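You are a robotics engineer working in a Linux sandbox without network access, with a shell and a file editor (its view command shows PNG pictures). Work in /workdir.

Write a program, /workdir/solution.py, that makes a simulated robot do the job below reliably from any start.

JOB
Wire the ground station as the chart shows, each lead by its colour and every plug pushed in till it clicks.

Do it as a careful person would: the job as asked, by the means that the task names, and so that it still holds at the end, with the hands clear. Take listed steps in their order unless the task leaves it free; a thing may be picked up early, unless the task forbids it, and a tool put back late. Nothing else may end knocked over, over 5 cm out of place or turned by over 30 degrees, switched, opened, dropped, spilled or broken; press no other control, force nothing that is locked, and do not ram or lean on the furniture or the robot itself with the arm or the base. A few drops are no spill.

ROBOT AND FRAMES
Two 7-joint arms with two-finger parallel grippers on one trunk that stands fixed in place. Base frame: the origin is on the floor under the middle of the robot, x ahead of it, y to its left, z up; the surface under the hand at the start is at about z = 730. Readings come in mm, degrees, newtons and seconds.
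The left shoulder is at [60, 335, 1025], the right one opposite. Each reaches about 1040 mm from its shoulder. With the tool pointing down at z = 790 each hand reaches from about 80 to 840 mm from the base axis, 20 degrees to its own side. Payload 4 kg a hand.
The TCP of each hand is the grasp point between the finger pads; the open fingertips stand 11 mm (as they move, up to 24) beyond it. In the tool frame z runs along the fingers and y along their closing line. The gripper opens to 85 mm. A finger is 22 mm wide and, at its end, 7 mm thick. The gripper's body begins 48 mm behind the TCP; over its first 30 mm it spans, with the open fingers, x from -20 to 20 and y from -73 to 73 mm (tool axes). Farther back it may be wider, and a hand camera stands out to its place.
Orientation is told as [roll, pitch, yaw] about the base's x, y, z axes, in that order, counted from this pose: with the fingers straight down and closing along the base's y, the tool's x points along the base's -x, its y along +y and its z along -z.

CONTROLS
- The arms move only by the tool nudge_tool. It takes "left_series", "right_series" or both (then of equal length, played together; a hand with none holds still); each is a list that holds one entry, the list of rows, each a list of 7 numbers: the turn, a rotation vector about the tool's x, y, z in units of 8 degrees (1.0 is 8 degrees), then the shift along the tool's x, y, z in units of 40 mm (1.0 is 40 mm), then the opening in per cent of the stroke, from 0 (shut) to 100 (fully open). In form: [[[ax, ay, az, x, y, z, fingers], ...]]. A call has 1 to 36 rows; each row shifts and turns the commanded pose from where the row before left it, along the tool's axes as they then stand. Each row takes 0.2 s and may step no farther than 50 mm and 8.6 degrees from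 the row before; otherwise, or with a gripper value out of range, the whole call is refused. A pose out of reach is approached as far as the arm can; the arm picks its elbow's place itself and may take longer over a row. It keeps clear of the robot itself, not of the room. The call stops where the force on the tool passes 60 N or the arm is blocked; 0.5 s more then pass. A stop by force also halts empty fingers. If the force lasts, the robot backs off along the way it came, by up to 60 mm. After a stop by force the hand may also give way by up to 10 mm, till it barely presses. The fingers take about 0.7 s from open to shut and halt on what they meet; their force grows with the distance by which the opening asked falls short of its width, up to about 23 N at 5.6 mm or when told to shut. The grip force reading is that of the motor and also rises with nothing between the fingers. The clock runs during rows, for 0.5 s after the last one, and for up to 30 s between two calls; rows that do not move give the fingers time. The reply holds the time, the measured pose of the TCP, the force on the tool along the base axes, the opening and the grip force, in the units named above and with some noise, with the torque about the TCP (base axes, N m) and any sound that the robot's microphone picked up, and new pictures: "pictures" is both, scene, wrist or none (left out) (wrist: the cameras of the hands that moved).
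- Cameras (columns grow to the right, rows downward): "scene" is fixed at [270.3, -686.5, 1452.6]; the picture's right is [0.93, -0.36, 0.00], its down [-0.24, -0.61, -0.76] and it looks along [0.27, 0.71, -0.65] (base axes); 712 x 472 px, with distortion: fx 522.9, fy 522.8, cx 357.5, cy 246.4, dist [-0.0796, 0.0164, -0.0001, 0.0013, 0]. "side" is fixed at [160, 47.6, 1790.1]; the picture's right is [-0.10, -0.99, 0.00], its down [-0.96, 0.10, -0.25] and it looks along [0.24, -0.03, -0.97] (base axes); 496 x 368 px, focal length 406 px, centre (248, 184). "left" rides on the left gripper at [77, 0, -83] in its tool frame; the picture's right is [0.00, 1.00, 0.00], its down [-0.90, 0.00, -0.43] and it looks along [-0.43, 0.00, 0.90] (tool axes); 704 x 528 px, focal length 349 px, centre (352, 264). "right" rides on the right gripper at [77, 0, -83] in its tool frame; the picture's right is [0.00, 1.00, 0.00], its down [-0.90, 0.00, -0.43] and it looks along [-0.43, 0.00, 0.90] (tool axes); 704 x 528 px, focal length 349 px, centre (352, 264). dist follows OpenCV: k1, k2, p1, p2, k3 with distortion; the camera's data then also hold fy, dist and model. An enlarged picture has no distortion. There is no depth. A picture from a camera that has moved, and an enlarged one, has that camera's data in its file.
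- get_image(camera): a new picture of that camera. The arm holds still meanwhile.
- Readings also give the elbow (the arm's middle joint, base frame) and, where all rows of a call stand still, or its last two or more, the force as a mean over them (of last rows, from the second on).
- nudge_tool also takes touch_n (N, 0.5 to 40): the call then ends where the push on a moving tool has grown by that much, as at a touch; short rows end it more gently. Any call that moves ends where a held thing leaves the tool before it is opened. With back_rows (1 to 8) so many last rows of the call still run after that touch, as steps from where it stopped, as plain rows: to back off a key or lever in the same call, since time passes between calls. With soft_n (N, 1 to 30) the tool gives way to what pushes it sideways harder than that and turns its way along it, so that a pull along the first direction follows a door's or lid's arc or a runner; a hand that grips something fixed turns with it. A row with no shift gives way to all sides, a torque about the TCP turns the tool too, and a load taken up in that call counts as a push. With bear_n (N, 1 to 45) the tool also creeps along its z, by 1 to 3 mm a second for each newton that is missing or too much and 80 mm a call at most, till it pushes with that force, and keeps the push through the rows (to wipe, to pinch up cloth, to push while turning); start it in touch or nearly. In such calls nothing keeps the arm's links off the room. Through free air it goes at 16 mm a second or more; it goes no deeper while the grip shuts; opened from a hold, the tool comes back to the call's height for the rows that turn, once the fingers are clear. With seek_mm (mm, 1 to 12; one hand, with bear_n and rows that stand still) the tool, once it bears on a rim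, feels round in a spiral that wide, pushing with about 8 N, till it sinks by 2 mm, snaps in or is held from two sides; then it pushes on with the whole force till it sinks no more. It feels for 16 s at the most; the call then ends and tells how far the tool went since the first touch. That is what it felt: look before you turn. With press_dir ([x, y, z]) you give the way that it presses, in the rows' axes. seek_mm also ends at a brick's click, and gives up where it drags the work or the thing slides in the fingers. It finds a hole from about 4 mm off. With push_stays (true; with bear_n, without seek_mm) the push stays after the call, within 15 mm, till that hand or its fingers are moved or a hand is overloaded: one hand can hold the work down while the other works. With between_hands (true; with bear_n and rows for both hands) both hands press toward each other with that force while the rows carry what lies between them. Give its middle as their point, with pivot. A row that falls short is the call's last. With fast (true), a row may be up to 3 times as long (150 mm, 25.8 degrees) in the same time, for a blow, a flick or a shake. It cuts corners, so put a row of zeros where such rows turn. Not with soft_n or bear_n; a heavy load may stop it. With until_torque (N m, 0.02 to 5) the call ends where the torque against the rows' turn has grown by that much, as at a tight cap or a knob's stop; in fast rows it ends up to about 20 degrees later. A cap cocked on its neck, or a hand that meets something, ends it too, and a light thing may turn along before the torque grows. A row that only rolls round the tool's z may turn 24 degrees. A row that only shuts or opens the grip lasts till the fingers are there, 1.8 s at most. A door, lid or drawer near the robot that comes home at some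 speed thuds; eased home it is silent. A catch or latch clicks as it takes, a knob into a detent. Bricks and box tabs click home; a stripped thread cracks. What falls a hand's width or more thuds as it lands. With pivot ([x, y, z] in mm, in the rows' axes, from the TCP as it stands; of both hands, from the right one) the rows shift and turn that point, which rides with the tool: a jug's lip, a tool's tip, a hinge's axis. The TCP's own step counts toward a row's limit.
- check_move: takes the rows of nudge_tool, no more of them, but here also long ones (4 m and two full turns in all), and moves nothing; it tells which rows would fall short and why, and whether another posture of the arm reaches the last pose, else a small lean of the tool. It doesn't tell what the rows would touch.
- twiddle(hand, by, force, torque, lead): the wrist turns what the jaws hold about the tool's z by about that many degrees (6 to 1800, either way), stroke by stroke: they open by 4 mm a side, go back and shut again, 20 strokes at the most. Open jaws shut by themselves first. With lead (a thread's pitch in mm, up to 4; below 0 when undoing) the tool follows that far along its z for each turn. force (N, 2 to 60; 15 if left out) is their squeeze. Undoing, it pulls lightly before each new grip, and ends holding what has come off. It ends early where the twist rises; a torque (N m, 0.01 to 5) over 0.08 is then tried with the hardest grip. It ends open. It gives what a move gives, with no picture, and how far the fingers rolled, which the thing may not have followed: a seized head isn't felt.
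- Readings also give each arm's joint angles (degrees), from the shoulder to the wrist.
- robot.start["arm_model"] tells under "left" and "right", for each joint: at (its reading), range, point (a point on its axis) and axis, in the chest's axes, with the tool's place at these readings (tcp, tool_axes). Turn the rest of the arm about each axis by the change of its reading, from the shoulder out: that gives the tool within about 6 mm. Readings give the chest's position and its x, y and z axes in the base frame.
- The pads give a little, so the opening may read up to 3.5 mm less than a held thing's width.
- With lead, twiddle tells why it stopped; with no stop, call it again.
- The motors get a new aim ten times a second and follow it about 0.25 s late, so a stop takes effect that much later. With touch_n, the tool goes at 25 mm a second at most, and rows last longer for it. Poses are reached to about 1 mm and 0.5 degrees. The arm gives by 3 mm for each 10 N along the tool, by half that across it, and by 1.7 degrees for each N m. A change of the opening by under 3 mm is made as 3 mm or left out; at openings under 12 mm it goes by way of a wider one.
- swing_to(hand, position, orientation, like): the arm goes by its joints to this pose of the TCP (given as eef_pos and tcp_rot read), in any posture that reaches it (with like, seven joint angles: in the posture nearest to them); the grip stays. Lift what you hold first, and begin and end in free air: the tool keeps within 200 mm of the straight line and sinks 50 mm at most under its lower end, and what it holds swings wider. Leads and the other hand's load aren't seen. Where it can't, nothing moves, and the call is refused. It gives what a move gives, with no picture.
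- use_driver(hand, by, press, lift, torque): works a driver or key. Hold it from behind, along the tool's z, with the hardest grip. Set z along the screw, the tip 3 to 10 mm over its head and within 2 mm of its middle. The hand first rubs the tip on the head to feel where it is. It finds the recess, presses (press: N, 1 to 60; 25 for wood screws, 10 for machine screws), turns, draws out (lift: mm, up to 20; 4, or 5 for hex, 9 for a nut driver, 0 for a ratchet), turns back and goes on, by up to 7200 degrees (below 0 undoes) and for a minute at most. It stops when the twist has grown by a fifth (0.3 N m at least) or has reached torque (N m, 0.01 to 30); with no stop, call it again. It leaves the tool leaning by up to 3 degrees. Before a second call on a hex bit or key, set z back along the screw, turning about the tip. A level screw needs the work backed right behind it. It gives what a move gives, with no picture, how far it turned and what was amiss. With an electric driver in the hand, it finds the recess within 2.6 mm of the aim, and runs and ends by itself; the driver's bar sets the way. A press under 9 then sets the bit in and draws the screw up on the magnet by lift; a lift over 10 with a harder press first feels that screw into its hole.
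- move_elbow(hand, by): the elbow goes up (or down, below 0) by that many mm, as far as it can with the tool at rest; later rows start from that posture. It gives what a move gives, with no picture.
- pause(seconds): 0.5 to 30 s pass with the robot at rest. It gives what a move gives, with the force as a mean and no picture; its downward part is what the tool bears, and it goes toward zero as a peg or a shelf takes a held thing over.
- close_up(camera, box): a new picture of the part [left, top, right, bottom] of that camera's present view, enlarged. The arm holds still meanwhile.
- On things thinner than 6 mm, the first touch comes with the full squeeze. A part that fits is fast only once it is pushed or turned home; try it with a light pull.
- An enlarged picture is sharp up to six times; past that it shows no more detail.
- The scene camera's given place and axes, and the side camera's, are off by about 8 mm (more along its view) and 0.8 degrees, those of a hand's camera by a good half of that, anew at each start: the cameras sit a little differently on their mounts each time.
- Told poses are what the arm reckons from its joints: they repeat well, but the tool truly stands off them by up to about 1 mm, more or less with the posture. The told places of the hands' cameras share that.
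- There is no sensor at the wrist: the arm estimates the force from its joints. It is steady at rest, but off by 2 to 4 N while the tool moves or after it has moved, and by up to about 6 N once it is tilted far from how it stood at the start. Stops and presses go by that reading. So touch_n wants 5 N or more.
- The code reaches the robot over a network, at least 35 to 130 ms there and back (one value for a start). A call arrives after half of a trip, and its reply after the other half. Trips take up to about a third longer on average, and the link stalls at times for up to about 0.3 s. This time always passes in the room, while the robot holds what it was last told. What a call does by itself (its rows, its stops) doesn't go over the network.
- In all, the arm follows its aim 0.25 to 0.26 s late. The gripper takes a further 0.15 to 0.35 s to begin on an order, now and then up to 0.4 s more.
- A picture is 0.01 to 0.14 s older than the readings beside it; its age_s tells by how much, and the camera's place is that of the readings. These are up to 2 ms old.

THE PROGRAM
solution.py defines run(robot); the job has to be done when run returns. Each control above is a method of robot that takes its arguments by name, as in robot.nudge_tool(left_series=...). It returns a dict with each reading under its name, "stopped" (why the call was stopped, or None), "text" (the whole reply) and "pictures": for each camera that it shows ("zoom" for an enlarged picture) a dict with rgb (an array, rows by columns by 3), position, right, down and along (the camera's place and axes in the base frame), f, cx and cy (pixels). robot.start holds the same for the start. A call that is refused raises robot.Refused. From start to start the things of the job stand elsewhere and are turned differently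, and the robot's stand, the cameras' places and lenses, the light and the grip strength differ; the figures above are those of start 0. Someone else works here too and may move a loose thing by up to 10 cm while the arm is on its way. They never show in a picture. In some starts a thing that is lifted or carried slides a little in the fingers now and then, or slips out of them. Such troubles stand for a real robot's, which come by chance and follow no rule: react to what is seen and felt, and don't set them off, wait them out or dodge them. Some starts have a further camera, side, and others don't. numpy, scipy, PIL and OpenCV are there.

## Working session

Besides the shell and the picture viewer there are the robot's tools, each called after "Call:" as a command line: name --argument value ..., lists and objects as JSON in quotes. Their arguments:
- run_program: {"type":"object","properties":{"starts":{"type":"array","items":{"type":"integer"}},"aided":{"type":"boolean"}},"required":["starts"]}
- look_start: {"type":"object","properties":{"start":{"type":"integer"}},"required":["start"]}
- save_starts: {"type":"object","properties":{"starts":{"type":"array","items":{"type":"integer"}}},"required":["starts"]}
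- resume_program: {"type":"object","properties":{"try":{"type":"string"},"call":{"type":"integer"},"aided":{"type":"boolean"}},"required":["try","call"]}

Start 0 reads:
clock: 0.0
left_eef_pos: [517.0, 166.8, 1035.0]
left_tcp_rot: [-0.1, 0.1, 0.0]
left_contact_force: [0.0, 0.0, 0.0]
left_ft_torque: [0.0, 0.0, 0.0]
left_gripper_width: 85.2
left_grasp_force: 0.1
left_joint angles: [-3.5, 29.9, -39.2, 75.4, 18.5, 81.0, 145.3]
left_elbow: [264.9, 349.0, 1392.1]
right_eef_pos: [491.0, -232.9, 1071.3]
right_tcp_rot: [0.1, -0.1, 0.0]
right_contact_force: [0.0, 0.0, 0.0]
right_ft_torque: [0.0, 0.0, 0.0]
right_gripper_width: 85.2
right_grasp_force: 0.1
right_joint angles: [-26.6, 31.8, -68.2, 78.6, 29.3, 88.5, 141.0]
right_elbow: [250.1, -436.0, 1385.1]
chest position: [-0.1, -0.2, 1024.6]
chest axes: [[1.0, 0.0004, 0.0], [-0.0004, 1.0, 0.0], [0.0, 0.0, 1.0]]
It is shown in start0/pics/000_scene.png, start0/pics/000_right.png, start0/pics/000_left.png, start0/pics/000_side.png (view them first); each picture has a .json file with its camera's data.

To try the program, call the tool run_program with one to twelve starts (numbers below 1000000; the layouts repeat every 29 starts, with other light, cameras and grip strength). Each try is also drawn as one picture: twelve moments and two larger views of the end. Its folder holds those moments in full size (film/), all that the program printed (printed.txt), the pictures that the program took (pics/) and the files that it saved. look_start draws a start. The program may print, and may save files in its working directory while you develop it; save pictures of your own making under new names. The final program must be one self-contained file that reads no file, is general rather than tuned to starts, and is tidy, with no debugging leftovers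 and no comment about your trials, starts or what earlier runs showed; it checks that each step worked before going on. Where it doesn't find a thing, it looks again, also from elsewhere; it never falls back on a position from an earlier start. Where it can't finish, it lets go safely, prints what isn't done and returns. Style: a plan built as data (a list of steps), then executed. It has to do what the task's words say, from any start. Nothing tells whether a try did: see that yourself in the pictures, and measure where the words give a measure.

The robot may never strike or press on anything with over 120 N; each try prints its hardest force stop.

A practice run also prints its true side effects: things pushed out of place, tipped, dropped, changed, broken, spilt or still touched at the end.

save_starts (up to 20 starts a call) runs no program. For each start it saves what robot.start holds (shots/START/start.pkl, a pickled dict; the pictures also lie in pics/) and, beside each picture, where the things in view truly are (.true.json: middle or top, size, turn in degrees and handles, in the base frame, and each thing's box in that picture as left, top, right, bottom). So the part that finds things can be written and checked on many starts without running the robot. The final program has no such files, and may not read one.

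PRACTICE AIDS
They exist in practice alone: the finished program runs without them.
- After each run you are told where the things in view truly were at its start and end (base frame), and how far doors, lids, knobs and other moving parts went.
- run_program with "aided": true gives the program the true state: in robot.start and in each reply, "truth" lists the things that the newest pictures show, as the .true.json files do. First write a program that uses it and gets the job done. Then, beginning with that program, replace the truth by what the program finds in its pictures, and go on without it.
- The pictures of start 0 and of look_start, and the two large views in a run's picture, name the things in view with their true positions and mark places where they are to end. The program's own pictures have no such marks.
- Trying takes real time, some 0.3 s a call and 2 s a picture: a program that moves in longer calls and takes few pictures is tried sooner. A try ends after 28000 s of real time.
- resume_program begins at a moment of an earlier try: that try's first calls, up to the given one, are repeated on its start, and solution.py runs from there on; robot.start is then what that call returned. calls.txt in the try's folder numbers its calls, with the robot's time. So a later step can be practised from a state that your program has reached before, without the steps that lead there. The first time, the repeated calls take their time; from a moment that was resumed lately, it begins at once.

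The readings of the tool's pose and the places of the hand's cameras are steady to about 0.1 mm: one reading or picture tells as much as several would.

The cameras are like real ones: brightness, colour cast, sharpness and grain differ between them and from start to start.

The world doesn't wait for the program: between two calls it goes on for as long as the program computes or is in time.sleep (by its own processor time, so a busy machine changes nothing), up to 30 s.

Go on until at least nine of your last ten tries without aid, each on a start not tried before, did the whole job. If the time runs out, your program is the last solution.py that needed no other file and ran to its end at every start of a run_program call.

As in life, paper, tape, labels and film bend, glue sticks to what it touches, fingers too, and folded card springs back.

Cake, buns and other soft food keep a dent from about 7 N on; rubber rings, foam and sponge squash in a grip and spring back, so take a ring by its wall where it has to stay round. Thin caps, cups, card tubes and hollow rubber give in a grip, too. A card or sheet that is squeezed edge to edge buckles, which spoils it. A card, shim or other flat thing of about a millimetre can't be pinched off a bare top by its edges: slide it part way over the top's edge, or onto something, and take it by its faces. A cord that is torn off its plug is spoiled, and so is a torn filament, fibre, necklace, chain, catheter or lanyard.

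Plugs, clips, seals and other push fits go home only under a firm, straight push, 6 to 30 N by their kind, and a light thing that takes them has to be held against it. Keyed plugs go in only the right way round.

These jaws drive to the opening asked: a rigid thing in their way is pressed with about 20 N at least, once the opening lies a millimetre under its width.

```bash
cd /workdir; ls -laR . | head -50; nproc; free -g; python3 -c "import numpy, scipy, cv2, PIL; print(numpy.__version__, scipy.__version__, cv2.__version__, PIL.__version__)"; python3 --version
```

```text
.:
total 16
drwxr-xr-x  4 agent agent 4096 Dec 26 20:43 .
drwxr-xr-x 22 root  root  4096 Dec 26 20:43 ..
drwxr-xr-x  2 agent agent 4096 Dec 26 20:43 pics
drwxr-xr-x  3 agent agent 4096 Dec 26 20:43 start0

./pics:
total 8
drwxr-xr-x 2 agent agent 4096 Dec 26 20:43 .
drwxr-xr-x 4 agent agent 4096 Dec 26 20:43 ..

./start0:
total 12
drwxr-xr-x 3 agent agent 4096 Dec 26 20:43 .
drwxr-xr-x 4 agent agent 4096 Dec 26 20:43 ..
drwxr-xr-x 2 agent agent 4096 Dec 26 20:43 pics

./start0/pics:
total 1812
drwxr-xr-x 2 agent agent   4096 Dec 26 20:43 .
drwxr-xr-x 3 agent agent   4096 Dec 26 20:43 ..
-rw-r--r-- 1 agent agent    190 Jan  1  1970 000_left.json
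-rw-r--r-- 1 agent agent 557189 Jan  1  1970 000_left.png
-rw-r--r-- 1 agent agent    195 Jan  1  1970 000_right.json
-rw-r--r-- 1 agent agent 524635 Jan  1  1970 000_right.png
-rw-r--r-- 1 agent agent    276 Jan  1  1970 000_scene.json
-rw-r--r-- 1 agent agent 451062 Jan  1  1970 000_scene.png
-rw-r--r-- 1 agent agent    195 Jan  1  1970 000_side.json
-rw-r--r-- 1 agent agent 285872 Jan  1  1970 000_side.png
2
               total        used        free      shared  buff/cache   available
Mem:               3           0           3           0           0           3
Swap:              0           0           0
2.3.5 1.16.1 4.12.0 12.3.0
Python 3.13.15
```

View /workdir/start0/pics/000_scene.png

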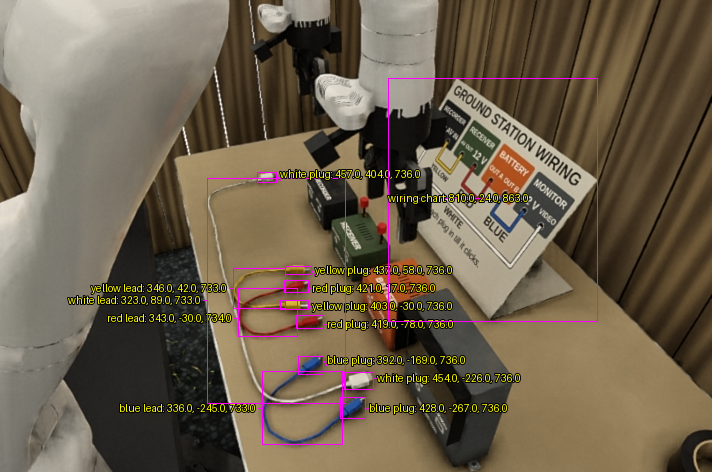

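View /workdir/start0/pics/000_right.png

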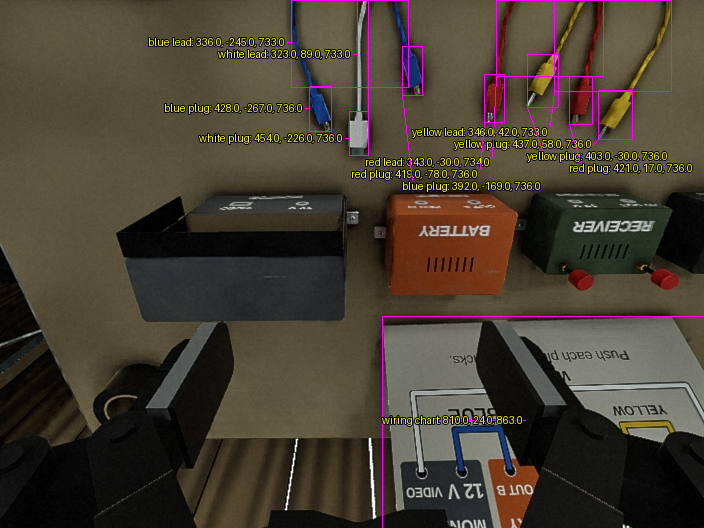

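View /workdir/start0/pics/000_left.png

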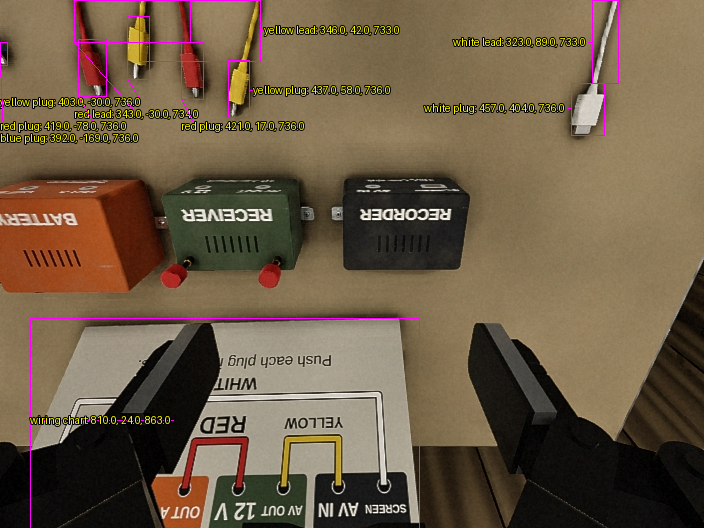

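View /workdir/start0/pics/000_side.png

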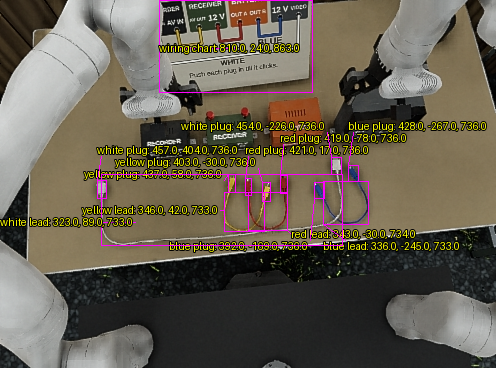

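Call:
save_starts --starts '[0,1,2,3,4,5,6,7,8,9,10,11,12,13,14,15,16,17,18,19]'

```text
shots/0: start.pkl, pics/000_scene.true.json, pics/000_right.true.json, pics/000_left.true.json, pics/000_side.true.json
shots/1: start.pkl, pics/000_scene.true.json, pics/000_right.true.json, pics/000_left.true.json, pics/000_side.true.json
shots/2: start.pkl, pics/000_scene.true.json, pics/000_right.true.json, pics/000_left.true.json, pics/000_side.true.json
shots/3: start.pkl, pics/000_scene.true.json, pics/000_right.true.json, pics/000_left.true.json, pics/000_side.true.json
shots/4: start.pkl, pics/000_scene.true.json, pics/000_right.true.json, pics/000_left.true.json, pics/000_side.true.json
shots/5: start.pkl, pics/000_scene.true.json, pics/000_right.true.json, pics/000_left.true.json, pics/000_side.true.json
shots/6: start.pkl, pics/000_scene.true.json, pics/000_right.true.json, pics/000_left.true.json, pics/000_side.true.json
shots/7: start.pkl, pics/000_scene.true.json, pics/000_right.true.json, pics/000_left.true.json, pics/000_side.true.json
shots/8: start.pkl, pics/000_scene.true.json, pics/000_right.true.json, pics/000_left.true.json, pics/000_side.true.json
shots/9: start.pkl, pics/000_scene.true.json, pics/000_right.true.json, pics/000_left.true.json, pics/000_side.true.json
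shots/10: start.pkl, pics/000_scene.true.json, pics/000_right.true.json, pics/000_left.true.json, pics/000_side.true.json
shots/11: start.pkl, pics/000_scene.true.json, pics/000_right.true.json, pics/000_left.true.json, pics/000_side.true.json
shots/12: start.pkl, pics/000_scene.true.json, pics/000_right.true.json, pics/000_left.true.json, pics/000_side.true.json
shots/13: start.pkl, pics/000_scene.true.json, pics/000_right.true.json, pics/000_left.true.json, pics/000_side.true.json
shots/14: start.pkl, pics/000_scene.true.json, pics/000_right.true.json, pics/000_left.true.json, pics/000_side.true.json
shots/15: start.pkl, pics/000_scene.true.json, pics/000_right.true.json, pics/000_left.true.json, pics/000_side.true.json
shots/16: start.pkl, pics/000_scene.true.json, pics/000_right.true.json, pics/000_left.true.json, pics/000_side.true.json
shots/17: start.pkl, pics/000_scene.true.json, pics/000_right.true.json, pics/000_left.true.json, pics/000_side.true.json
shots/18: start.pkl, pics/000_scene.true.json, pics/000_right.true.json, pics/000_left.true.json, pics/000_side.true.json
shots/19: start.pkl, pics/000_scene.true.json, pics/000_right.true.json, pics/000_left.true.json, pics/000_side.true.json
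```

```bash
cd /workdir; cat start0/pics/*.json; ls -R shots | head -40
```

```text
{"position": [439.9, 167.2, 1118.8], "right": [-0.0, 1.0, -0.0022], "down": [0.9031, 0.001, 0.4294], "along": [0.4294, -0.002, -0.9031], "f": 348.6, "cx": 352.0, "cy": 264.0, "age_s": 0.028}{"position": [413.2, -233.5, 1156.1], "right": [-0.0004, 1.0, -0.0001], "down": [0.9022, 0.0003, 0.4314], "along": [0.4314, 0.0001, -0.9021], "f": 348.6, "cx": 352.0, "cy": 264.0, "age_s": 0.028}{"position": [270.3, -686.5, 1452.6], "right": [0.9331, -0.3597, 0.0], "down": [-0.2355, -0.6109, -0.7558], "along": [0.2719, 0.7052, -0.6548], "f": 522.9, "cx": 357.5, "cy": 246.4, "fy": 522.8, "dist": [-0.0796, 0.0164, -0.0001, 0.0013, 0], "model": "radial", "age_s": 0.048}{"position": [160.0, 47.6, 1790.1], "right": [-0.1018, -0.9948, 0.0], "down": [-0.9644, 0.0987, -0.2454], "along": [0.2441, -0.025, -0.9694], "f": 406.3, "cx": 248.0, "cy": 184.0, "age_s": 0.022}shots:
0
1
10
11
12
13
14
15
16
17
18
19
2
3
4
5
6
7
8
9

shots/0:
pics
start.pkl

shots/0/pics:
000_left.json
000_left.png
000_left.true.json
000_right.json
000_right.png
000_right.true.json
000_scene.json
000_scene.png
000_scene.true.json
000_side.json
000_side.png
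000_side.true.json
```

Call:
save_starts --starts '[20,21,22,23,24,25,26,27,28]'

```text
shots/20: start.pkl, pics/000_scene.true.json, pics/000_right.true.json, pics/000_left.true.json, pics/000_side.true.json
shots/21: start.pkl, pics/000_scene.true.json, pics/000_right.true.json, pics/000_left.true.json, pics/000_side.true.json
shots/22: start.pkl, pics/000_scene.true.json, pics/000_right.true.json, pics/000_left.true.json, pics/000_side.true.json
shots/23: start.pkl, pics/000_scene.true.json, pics/000_right.true.json, pics/000_left.true.json, pics/000_side.true.json
shots/24: start.pkl, pics/000_scene.true.json, pics/000_right.true.json, pics/000_left.true.json, pics/000_side.true.json
shots/25: start.pkl, pics/000_scene.true.json, pics/000_right.true.json, pics/000_left.true.json, pics/000_side.true.json
shots/26: start.pkl, pics/000_scene.true.json, pics/000_right.true.json, pics/000_left.true.json, pics/000_side.true.json
shots/27: start.pkl, pics/000_scene.true.json, pics/000_right.true.json, pics/000_left.true.json, pics/000_side.true.json
shots/28: start.pkl, pics/000_scene.true.json, pics/000_right.true.json, pics/000_left.true.json, pics/000_side.true.json
```

```bash
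cd /workdir; cat shots/0/pics/000_scene.true.json; echo; python3 -c "
import pickle
d=pickle.load(open('shots/0/start.pkl','rb'))
for k,v in d.items():
    if k=='pictures':
        for c,p in v.items(): print(c,{a:(b if a!='rgb' else b.shape) for a,b in p.items()})
    else: print(k, repr(v))
"
```

```text
{"time_s": 0.0, "things": [{"name": "yellow lead", "centre": [346.0, 42.0, 733.0], "corners": [[309.0, 21.0, 732.0], [381.0, -22.0, 736.0], [415.0, 67.0, 736.0], [333.0, 83.0, 732.0]], "top_z": 736.0, "box": [233, 268, 285, 308]}, {"name": "yellow plug", "centre": [437.0, 58.0, 736.0], "size": [13.0, 13.0, 52.0], "yaw": -111.0, "tilt": 90, "foot_top_z": [730.0, 743.0], "box": [285, 266, 311, 274]}, {"name": "yellow plug", "centre": [403.0, -30.0, 736.0], "size": [13.0, 13.0, 52.0], "yaw": -111.0, "tilt": 90, "foot_top_z": [730.0, 743.0], "box": [280, 300, 308, 309]}, {"name": "red lead", "centre": [343.0, -30.0, 734.0], "corners": [[317.0, 4.0, 736.0], [315.0, -62.0, 733.0], [397.0, -78.0, 736.0], [399.0, 17.0, 736.0]], "top_z": 736.0, "box": [238, 288, 297, 336]}, {"name": "red plug", "centre": [421.0, 17.0, 736.0], "size": [13.0, 13.0, 48.0], "yaw": -90.0, "tilt": 90, "foot_top_z": [730.0, 743.0], "box": [284, 280, 308, 292]}, {"name": "red plug", "centre": [419.0, -78.0, 736.0], "size": [13.0, 13.0, 48.0], "yaw": -91.0, "tilt": 90, "foot_top_z": [730.0, 743.0], "box": [296, 315, 323, 328]}, {"name": "blue lead", "centre": [336.0, -245.0, 733.0], "corners": [[300.0, -218.0, 732.0], [325.0, -288.0, 732.0], [408.0, -275.0, 736.0], [372.0, -176.0, 736.0]], "top_z": 736.0, "box": [262, 371, 342, 444]}, {"name": "blue plug", "centre": [392.0, -169.0, 736.0], "size": [13.0, 13.0, 48.0], "yaw": -70.0, "tilt": 90, "foot_top_z": [730.0, 743.0], "box": [298, 356, 323, 374]},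 {"name": "blue plug", "centre": [428.0, -267.0, 736.0], "size": [13.0, 13.0, 48.0], "yaw": -70.0, "tilt": 90, "foot_top_z": [730.0, 743.0], "box": [340, 397, 365, 418]}, {"name": "white lead", "centre": [323.0, 89.0, 733.0], "corners": [[320.0, 388.0, 732.0], [316.0, -209.0, 736.0], [432.0, -225.0, 736.0], [435.0, 404.0, 736.0]], "top_z": 736.0, "box": [207, 178, 345, 403]}, {"name": "white plug", "centre": [457.0, 404.0, 736.0], "size": [21.0, 12.0, 47.0], "yaw": -90.0, "tilt": 90, "foot_top_z": [730.0, 742.0], "box": [257, 172, 276, 182]}, {"name": "white plug", "centre": [454.0, -226.0, 736.0], "size": [21.0, 12.0, 47.0], "yaw": -92.0, "tilt": 90, "foot_top_z": [730.0, 742.0], "box": [344, 372, 373, 389]}, {"name": "wiring chart", "centre": [810.0, 24.0, 863.0], "size": [420.0, 193.0, 265.0], "yaw": -88.0, "tilt": 0, "foot_top_z": [730.0, 995.0], "box": [388, 78, 597, 321]}]}
stopped None
text 'clock: 0.0\nleft_eef_pos: [517.0, 166.8, 1035.0]\nleft_tcp_rot: [-0.1, 0.1, 0.0]\nleft_contact_force: [0.0, 0.0, 0.0]\nleft_ft_torque: [0.0, 0.0, 0.0]\nleft_gripper_width: 85.2\nleft_grasp_force: 0.1\nleft_joint angles: [-3.5, 29.9, -39.2, 75.4, 18.5, 81.0, 145.3]\nleft_elbow: [264.9, 349.0, 1392.1]\nright_eef_pos: [491.0, -232.9, 1071.3]\nright_tcp_rot: [0.1, -0.1, 0.0]\nright_contact_force: [0.0, 0.0, 0.0]\nright_ft_torque: [0.0, 0.0, 0.0]\nright_gripper_width: 85.2\nright_grasp_force: 0.1\nright_joint angles: [-26.6, 31.8, -68.2, 78.6, 29.3, 88.5, 141.0]\nright_elbow: [250.1, -436.0, 1385.1]\nchest position: [-0.1, -0.2, 1024.6]\nchest axes: [[1.0, 0.0004, 0.0], [-0.0004, 1.0, 0.0], [0.0, 0.0, 1.0]]'
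clock 0.0
left_eef_pos [517.0, 166.8, 1035.0]
left_tcp_rot [-0.1, 0.1, 0.0]
left_contact_force [0.0, 0.0, 0.0]
left_ft_torque [0.0, 0.0, 0.0]
left_gripper_width 85.2
left_grasp_force 0.1
left_joint angles [-3.5, 29.9, -39.2, 75.4, 18.5, 81.0, 145.3]
left_elbow [264.9, 349.0, 1392.1]
right_eef_pos [491.0, -232.9, 1071.3]
right_tcp_rot [0.1, -0.1, 0.0]
right_contact_force [0.0, 0.0, 0.0]
right_ft_torque [0.0, 0.0, 0.0]
right_gripper_width 85.2
right_grasp_force 0.1
right_joint angles [-26.6, 31.8, -68.2, 78.6, 29.3, 88.5, 141.0]
right_elbow [250.1, -436.0, 1385.1]
chest position [-0.1, -0.2, 1024.6]
chest axes [[1.0, 0.0004, 0.0], [-0.0004, 1.0, 0.0], [0.0, 0.0, 1.0]]
scene {'position': array([ 270.3, -686.5, 1452.6]), 'right': array([ 0.9331, -0.3597,  0.    ]), 'down': array([-0.2355, -0.6109, -0.7558]), 'along': array([ 0.2719,  0.7052, -0.6548]), 'f': 522.9, 'cx': 357.5, 'cy': 246.4, 'fy': 522.8, 'dist': array([-0.0796,  0.0164, -0.0001,  0.0013,  0.    ]), 'model': 'radial', 'age_s': 0.048, 'rgb': (472, 712, 3)}
right {'position': array([ 413.2, -233.5, 1156.1]), 'right': array([-4.e-04,  1.e+00, -1.e-04]), 'down': array([9.022e-01, 3.000e-04, 4.314e-01]), 'along': array([ 4.314e-01,  1.000e-04, -9.021e-01]), 'f': 348.6, 'cx': 352.0, 'cy': 264.0, 'age_s': 0.028, 'rgb': (528, 704, 3)}
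left {'position': array([ 439.9,  167.2, 1118.8]), 'right': array([-0.    ,  1.    , -0.0022]), 'down': array([0.9031, 0.001 , 0.4294]), 'along': array([ 0.4294, -0.002 , -0.9031]), 'f': 348.6, 'cx': 352.0, 'cy': 264.0, 'age_s': 0.028, 'rgb': (528, 704, 3)}
side {'position': array([ 160. ,   47.6, 1790.1]), 'right': array([-0.1018, -0.9948,  0.    ]), 'down': array([-0.9644,  0.0987, -0.2454]), 'along': array([ 0.2441, -0.025 , -0.9694]), 'f': 406.3, 'cx': 248.0, 'cy': 184.0, 'age_s': 0.022, 'rgb': (368, 496, 3)}
arm_model {'left': {'at': [-3.49, 29.91, -39.16, 75.41, 18.5, 81.04, 145.32], 'range': [[-175.0, 175.0], [-126.0, 126.0], [-175.0, 175.0], [2.0, 145.0], [-175.0, 175.0], [-117.0, 117.0], [-175.0, 175.0]], 'point': [[60.0, 330.0, -128.4], [59.7, 335.4, 0.0], [164.0, 348.1, 182.4], [265.5, 349.4, 366.7], [431.5, 226.9, 336.3], [517.4, 167.2, 319.7], [517.2, 166.8, 152.3]], 'axis': [[0.0, 0.0, -1.0], [-0.0609, 0.9981, 0.0], [0.4977, 0.0304, 0.8668], [0.4992, 0.8073, -0.3149], [0.8118, -0.5627, -0.1558], [0.5695, 0.822, -0.0015], [-0.0009, -0.0012, -1.0]], 'slides': [False, False, False, False, False, False, False], 'tcp': [517.1, 166.6, 10.2], 'tool_axes': [[-1.0, 0.0007, 0.0009], [0.0007, 1.0, -0.0012], [-0.0009, -0.0012, -1.0]]}, 'right': {'at': [-26.65, 31.83, -68.24, 78.6, 29.34, 88.53, 141.03], 'range': [[-175.0, 175.0], [-126.0, 126.0], [-175.0, 175.0], [2.0, 145.0], [-175.0, 175.0], [-117.0, 117.0], [-175.0, 175.0]], 'point': [[60.0, -330.0, -128.4], [57.6, -334.8, 0.0], [153.9, -390.3, 178.7], [249.6, -435.7, 360.6], [408.3, -300.3, 358.8], [490.5, -233.6, 356.2], [490.7, -233.3, 188.8]], 'axis': [[0.0, 0.0, 1.0], [0.4485, 0.8938, 0.0], [-0.4714, 0.2366, -0.8496], [-0.5389, 0.6853, 0.4899], [-0.7775, -0.6284, 0.0238], [-0.6286, 0.7777, 0.0], [-0.0015, -0.0012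, 1.0]], 'slides': [False, False, False, False, False, False, False], 'tcp': [490.9, -233.1, 46.7], 'tool_axes': [[-1.0, 0.0004, -0.0015], [0.0004, 1.0, 0.0012], [0.0015, 0.0012, -1.0]]}}
```

```bash
cd /workdir; mkdir -p dev; cat > dev/sheet.py <<'EOF'
import pickle, numpy as np, cv2, sys
for cam in ['scene','left','right','side']:
    for g in range(0,29,9):
        ims=[]
        for s in range(g,g+9):
            try:
                d=pickle.load(open(f'shots/{s}/start.pkl','rb'))
                im=d['pictures'][cam]['rgb'].copy()
            except Exception as e:
                im=np.zeros((400,600,3),np.uint8)
            im=cv2.resize(im,(640,460),interpolation=cv2.INTER_AREA)
            cv2.putText(im,str(s),(5,25),0,0.9,(255,255,0),2)
            ims.append(im)
        sh=np.vstack([np.hstack(ims[i:i+3]) for i in (0,3,6)])
        cv2.imwrite(f'dev/sheet_{cam}_{g}.jpg',sh[:,:,::-1],[1,90])
EOF
python3 dev/sheet.py; python3 -c "
import json,pickle
for s in range(29):
    d=pickle.load(open(f'shots/{s}/start.pkl','rb'))
    T={}
    print(s,d['left_eef_pos'],d['right_eef_pos'],list(d['pictures']),d['chest position'])
    t=json.load(open(f'shots/{s}/pics/000_side.true.json'))['things']
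    print('   ',' | '.join(f\"{x['name'][0]} {x['centre'][0]:.0f},{x['centre'][1]:.0f},{x['centre'][2]:.0f} {x['yaw']+90:.0f}\" for x in t if 'plug' in x['name']), [ (x['name'],x['centre'],x.get('yaw')) for x in t if 'plug' not in x['name'] and 'lead' not in x['name']])
"
```

```text
0 [517.0, 166.8, 1035.0] [491.0, -232.9, 1071.3] ['scene', 'right', 'left', 'side'] [-0.1, -0.2, 1024.6]
    y 437,58,736 -21 | y 403,-30,736 -21 | r 421,17,736 0 | r 419,-78,736 -1 | b 392,-169,736 20 | b 428,-267,736 20 | w 457,404,736 0 | w 454,-226,736 -2 [('wiring chart', [810.0, 24.0, 863.0], -88.0)]
1 [444.8, 115.8, 1103.8] [414.7, -198.2, 1112.6] ['scene', 'right', 'left', 'side'] [-0.1, 0.1, 1024.9]
    y 426,156,736 25 | y 466,70,736 25 | r 437,-2,736 15 | r 461,-94,736 15 | b 334,-122,736 21 | b 372,-203,736 31 | w 377,259,736 16 | w 400,-369,736 5 []
2 [476.0, 262.9, 1057.2] [453.3, -76.1, 1029.9] ['scene', 'right', 'left', 'side'] [-0.0, -0.1, 1024.6]
    y 460,297,736 9 | y 474,203,736 8 | r 451,161,736 -23 | r 412,75,736 -24 | b 459,-51,736 -21 | b 422,-150,736 -21 | w 446,343,736 -3 | w 413,-286,736 -3 [('wiring chart', [832.0, 141.0, 863.0], -91.0)]
3 [445.6, 112.5, 1125.7] [469.2, -274.1, 1035.2] ['scene', 'right', 'left', 'side'] [-0.0, 0.1, 1024.7]
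    y 435,139,736 -35 | y 380,61,736 -35 | r 365,-28,736 28 | r 410,-111,736 28 | b 309,-182,737 11 | b 327,-284,736 10 | w 414,258,736 -3 | w 386,-371,736 -2 []
4 [494.9, 224.0, 1048.8] [503.8, -204.2, 1030.0] ['scene', 'right', 'left', 'side'] [-0.1, -0.1, 1024.7]
    y 509,146,736 -3 | y 504,51,736 -3 | r 513,-14,736 -16 | r 487,-105,736 -16 | b 504,-169,736 -33 | b 446,-257,736 -33 | w 503,305,736 -4 | w 413,-318,736 -8 [('wiring chart', [809.0, 12.0, 863.0], -96.0)]
5 [505.2, 372.0, 1025.6] [445.3, -115.1, 1049.4] ['scene', 'right', 'left', 'side'] [-0.0, 0.2, 1024.8]
    y 524,254,736 -26 | y 482,169,736 -26 | r 430,118,736 27 | r 473,33,736 27 | b 526,-91,736 -9 | b 509,-195,736 -9 | w 486,328,736 -3 | w 456,-301,736 -3 [('wiring chart', [822.0, 235.0, 863.0], -90.0)]
6 [443.2, 313.9, 1115.1] [376.0, -18.3, 1090.1] ['scene', 'right', 'left', 'side'] [0.1, -0.0, 1024.7]
    y 538,366,736 -28 | y 494,282,736 -28 | r 528,163,736 36 | r 585,86,736 36 | b 487,-23,736 31 | b 540,-114,736 29 | w 457,440,741 23 | w 463,-167,740 -28 []
7 [440.0, 134.3, 1095.8] [429.5, -162.4, 1068.9] ['scene', 'right', 'left', 'side'] [0.2, 0.1, 1024.8]
    y 581,227,736 -9 | y 566,133,736 -9 | r 534,61,736 18 | r 564,-29,736 18 | b 508,-163,736 -6 | b 496,-267,736 -6 | w 514,298,736 1 | w 530,-332,736 2 []
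8 [459.0, 291.8, 1070.3] [454.5, -70.2, 1023.8] ['scene', 'right', 'left', 'side'] [-0.1, 0.0, 1024.7]
    y 478,282,736 -9 | y 464,188,736 -9 | r 486,108,736 11 | r 488,1,737 3 | b 516,-35,736 -31 | b 464,-124,736 -32 | w 408,360,737 14 | w 471,-262,736 -14 [('wiring chart', [794.0, 214.0, 863.0], -92.0)]
9 [482.1, 251.9, 1021.3] [427.2, -170.2, 1095.3] ['scene', 'right', 'left', 'side'] [0.1, -0.0, 1024.8]
    y 478,230,736 0 | y 479,135,736 0 | r 407,99,736 -18 | r 379,9,736 -18 | b 395,-110,736 1 | b 397,-215,736 1 | w 435,326,736 -3 | w 398,-303,736 -3 [('wiring chart', [763.0, 19.0, 863.0], -93.0)]
10 [498.6, 215.7, 1049.4] [431.9, -157.7, 1070.1] ['scene', 'right', 'left', 'side'] [-0.0, -0.0, 1024.7]
    y 429,86,737 28 | y 479,-1,736 26 | r 454,27,736 -16 | r 421,-63,736 -16 | b 431,-111,736 32 | b 488,-200,736 32 | w 490,232,736 -4 | w 440,-396,736 -5 [('wiring chart', [821.0, 65.0, 863.0], -88.0)]
11 [414.3, 199.8, 1077.1] [495.5, -222.9, 1033.5] ['scene', 'right', 'left', 'side'] [-0.1, -0.1, 1024.9]
    y 440,202,736 0 | y 440,107,736 0 | r 503,2,736 10 | r 520,-92,736 10 | b 422,-61,736 -4 | b 414,-160,736 0 | w 477,355,736 7 | w 433,-273,736 -8 []
12 [428.2, 167.8, 1125.8] [483.9, -247.7, 1032.1] ['scene', 'right', 'left', 'side'] [0.1, 0.1, 1024.8]
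    y 483,202,736 27 | y 527,118,736 28 | r 555,41,736 -17 | r 528,-50,736 -17 | b 478,-167,736 -27 | b 431,-261,736 -27 | w 395,377,736 13 | w 534,-237,736 13 []
13 [454.8, 62.6, 1116.8] [437.6, -322.5, 1058.7] ['scene', 'right', 'left', 'side'] [0.0, -0.0, 1024.9]
    y 479,135,736 -22 | y 443,47,736 -22 | r 475,-10,736 0 | r 475,-106,736 0 | b 435,-177,736 -26 | b 407,-267,736 -18 | w 363,211,736 11 | w 481,-408,736 11 []
14 [425.0, 175.6, 1124.8] [486.4, -242.0, 1073.0] ['scene', 'right', 'left', 'side'] [-0.1, 0.0, 1024.7]
    y 442,155,736 -32 | y 392,74,736 -32 | r 409,8,736 10 | r 425,-86,736 10 | b 387,-149,736 -6 | b 376,-253,736 -6 | w 339,279,740 28 | w 358,-323,740 -21 [('wiring chart', [793.0, -85.0, 863.0], -103.0)]
15 [404.7, 217.7, 1121.0] [453.1, -80.8, 1125.1] ['scene', 'right', 'left', 'side'] [0.0, -0.2, 1024.8]
    y 502,257,736 13 | y 523,165,736 13 | r 577,99,736 -5 | r 570,4,736 -4 | b 557,51,736 -22 | b 518,-46,736 -23 | w 524,333,736 1 | w 539,-297,736 1 []
16 [387.3, 247.5, 1123.1] [451.8, -86.1, 1045.4] ['scene', 'right', 'left', 'side'] [-0.1, 0.2, 1025.2]
    y 561,253,736 -14 | y 539,160,736 -14 | r 587,45,736 -33 | r 535,-34,736 -33 | b 460,-13,736 27 | b 508,-106,736 27 | w 547,396,736 -4 | w 507,-233,736 -4 []
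17 [439.9, 318.5, 1084.3] [441.7, -130.7, 1111.8] ['scene', 'right', 'left', 'side'] [-0.1, 0.2, 1025.0]
    y 486,302,736 -10 | y 469,209,736 -10 | r 480,82,736 9 | r 495,-12,736 9 | b 398,-69,736 10 | b 416,-173,736 9 | w 379,376,736 19 | w 490,-243,736 10 []
18 [501.4, 209.7, 1017.6] [443.5, -121.2, 1042.1] ['scene', 'right', 'left', 'side'] [0.0, -0.1, 1024.8]
    y 507,217,736 -11 | y 489,124,736 -11 | r 557,51,736 -10 | r 540,-43,736 -10 | b 580,-117,736 -9 | b 563,-221,736 -9 | w 535,372,736 4 | w 473,-254,736 -8 []
19 [422.3, 180.8, 1117.7] [401.3, -224.6, 1094.0] ['scene', 'right', 'left', 'side'] [-0.1, -0.1, 1024.8]
    y 470,147,736 17 | y 498,56,737 17 | r 578,115,736 -5 | r 570,20,736 -5 | b 499,-162,736 -28 | b 449,-254,736 -28 | w 646,382,736 -6 | w 576,-244,736 -6 []
20 [447.2, 105.7, 1053.4] [465.9, -279.8, 1079.3] ['scene', 'right', 'left', 'side'] [0.0, 0.1, 1024.9]
    y 614,129,736 4 | y 621,34,736 4 | r 552,82,737 -28 | r 506,-2,736 -29 | b 626,-204,736 -13 | b 602,-306,736 -13 | w 567,198,736 2 | w 586,-431,736 2 []
21 [424.4, 175.9, 1071.5] [418.6, -190.4, 1068.7] ['scene', 'right', 'left', 'side'] [-0.0, -0.1, 1024.8]
    y 428,227,736 16 | y 454,136,736 16 | r 480,5,736 12 | r 500,-88,736 12 | b 425,-78,737 4 | b 426,-184,737 6 | w 412,325,736 11 | w 529,-295,736 11 []
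22 [474.3, 265.7, 1084.3] [420.0, -186.3, 1114.3] ['scene', 'right', 'left', 'side'] [0.0, 0.0, 1024.8]
    y 369,234,736 17 | y 397,143,736 17 | r 390,80,736 27 | r 434,-4,736 28 | b 353,-136,736 10 | b 371,-239,736 10 | w 405,289,736 -4 | w 301,-332,736 -8 [('wiring chart', [732.0, 49.0, 863.0], -73.0)]
23 [501.1, 337.9, 1035.9] [447.8, -103.6, 1102.8] ['scene', 'right', 'left', 'side'] [-0.1, -0.1, 1024.9]
    y 623,322,736 4 | y 629,227,736 4 | r 582,175,736 25 | r 622,89,736 25 | b 583,-73,736 -47 | b 516,-150,736 -45 | w 548,391,736 3 | w 582,-238,736 -2 []
24 [453.9, 72.7, 1062.5] [464.9, -281.4, 1079.9] ['scene', 'right', 'left', 'side'] [0.1, -0.1, 1024.7]
    y 540,121,736 16 | y 565,30,736 16 | r 538,70,736 -4 | r 528,-24,736 -3 | b 507,-101,736 -14 | b 481,-203,736 -14 | w 514,255,736 18 | w 484,-370,736 -10 []
25 [463.9, 348.9, 1094.3] [448.9, -100.4, 1057.7] ['scene', 'right', 'left', 'side'] [0.0, -0.1, 1024.9]
    y 511,170,736 -1 | y 517,75,736 -2 | r 554,125,736 -28 | r 480,45,737 -35 | b 528,-19,736 -33 | b 471,-108,736 -33 | w 469,407,736 8 | w 553,-217,736 8 []
26 [447.2, 309.7, 1118.6] [374.4, -34.3, 1027.3] ['scene', 'right', 'left', 'side'] [0.0, -0.1, 1024.6]
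    y 372,311,736 0 | y 372,216,736 0 | r 352,92,736 22 | r 388,4,736 23 | b 330,-74,736 -6 | b 319,-179,736 -6 | w 371,429,736 -47 | w 366,-223,736 -21 [('wiring chart', [748.0, 86.0, 863.0], -105.0)]
27 [459.0, 290.4, 1027.6] [454.7, -70.0, 1077.0] ['scene', 'right', 'left', 'side'] [-0.0, -0.0, 1024.7]
    y 352,293,736 19 | y 377,201,736 18 | r 390,122,736 -13 | r 369,29,736 -13 | b 315,-18,737 -7 | b 305,-123,737 -6 | w 415,342,736 -3 | w 371,-287,736 -4 [('wiring chart', [691.0, 227.0, 863.0], -87.0)]
28 [492.7, 229.3, 1069.3] [474.6, -265.3, 1063.1] ['scene', 'right', 'left', 'side'] [-0.0, -0.0, 1024.8]
    y 392,183,736 2 | y 407,91,736 2 | r 329,33,737 21 | r 371,-53,736 22 | b 418,-166,736 -25 | b 374,-261,736 -25 | w 424,309,736 4 | w 424,-321,736 0 [('wiring chart', [746.0, 64.0, 863.0], -92.0)]
```

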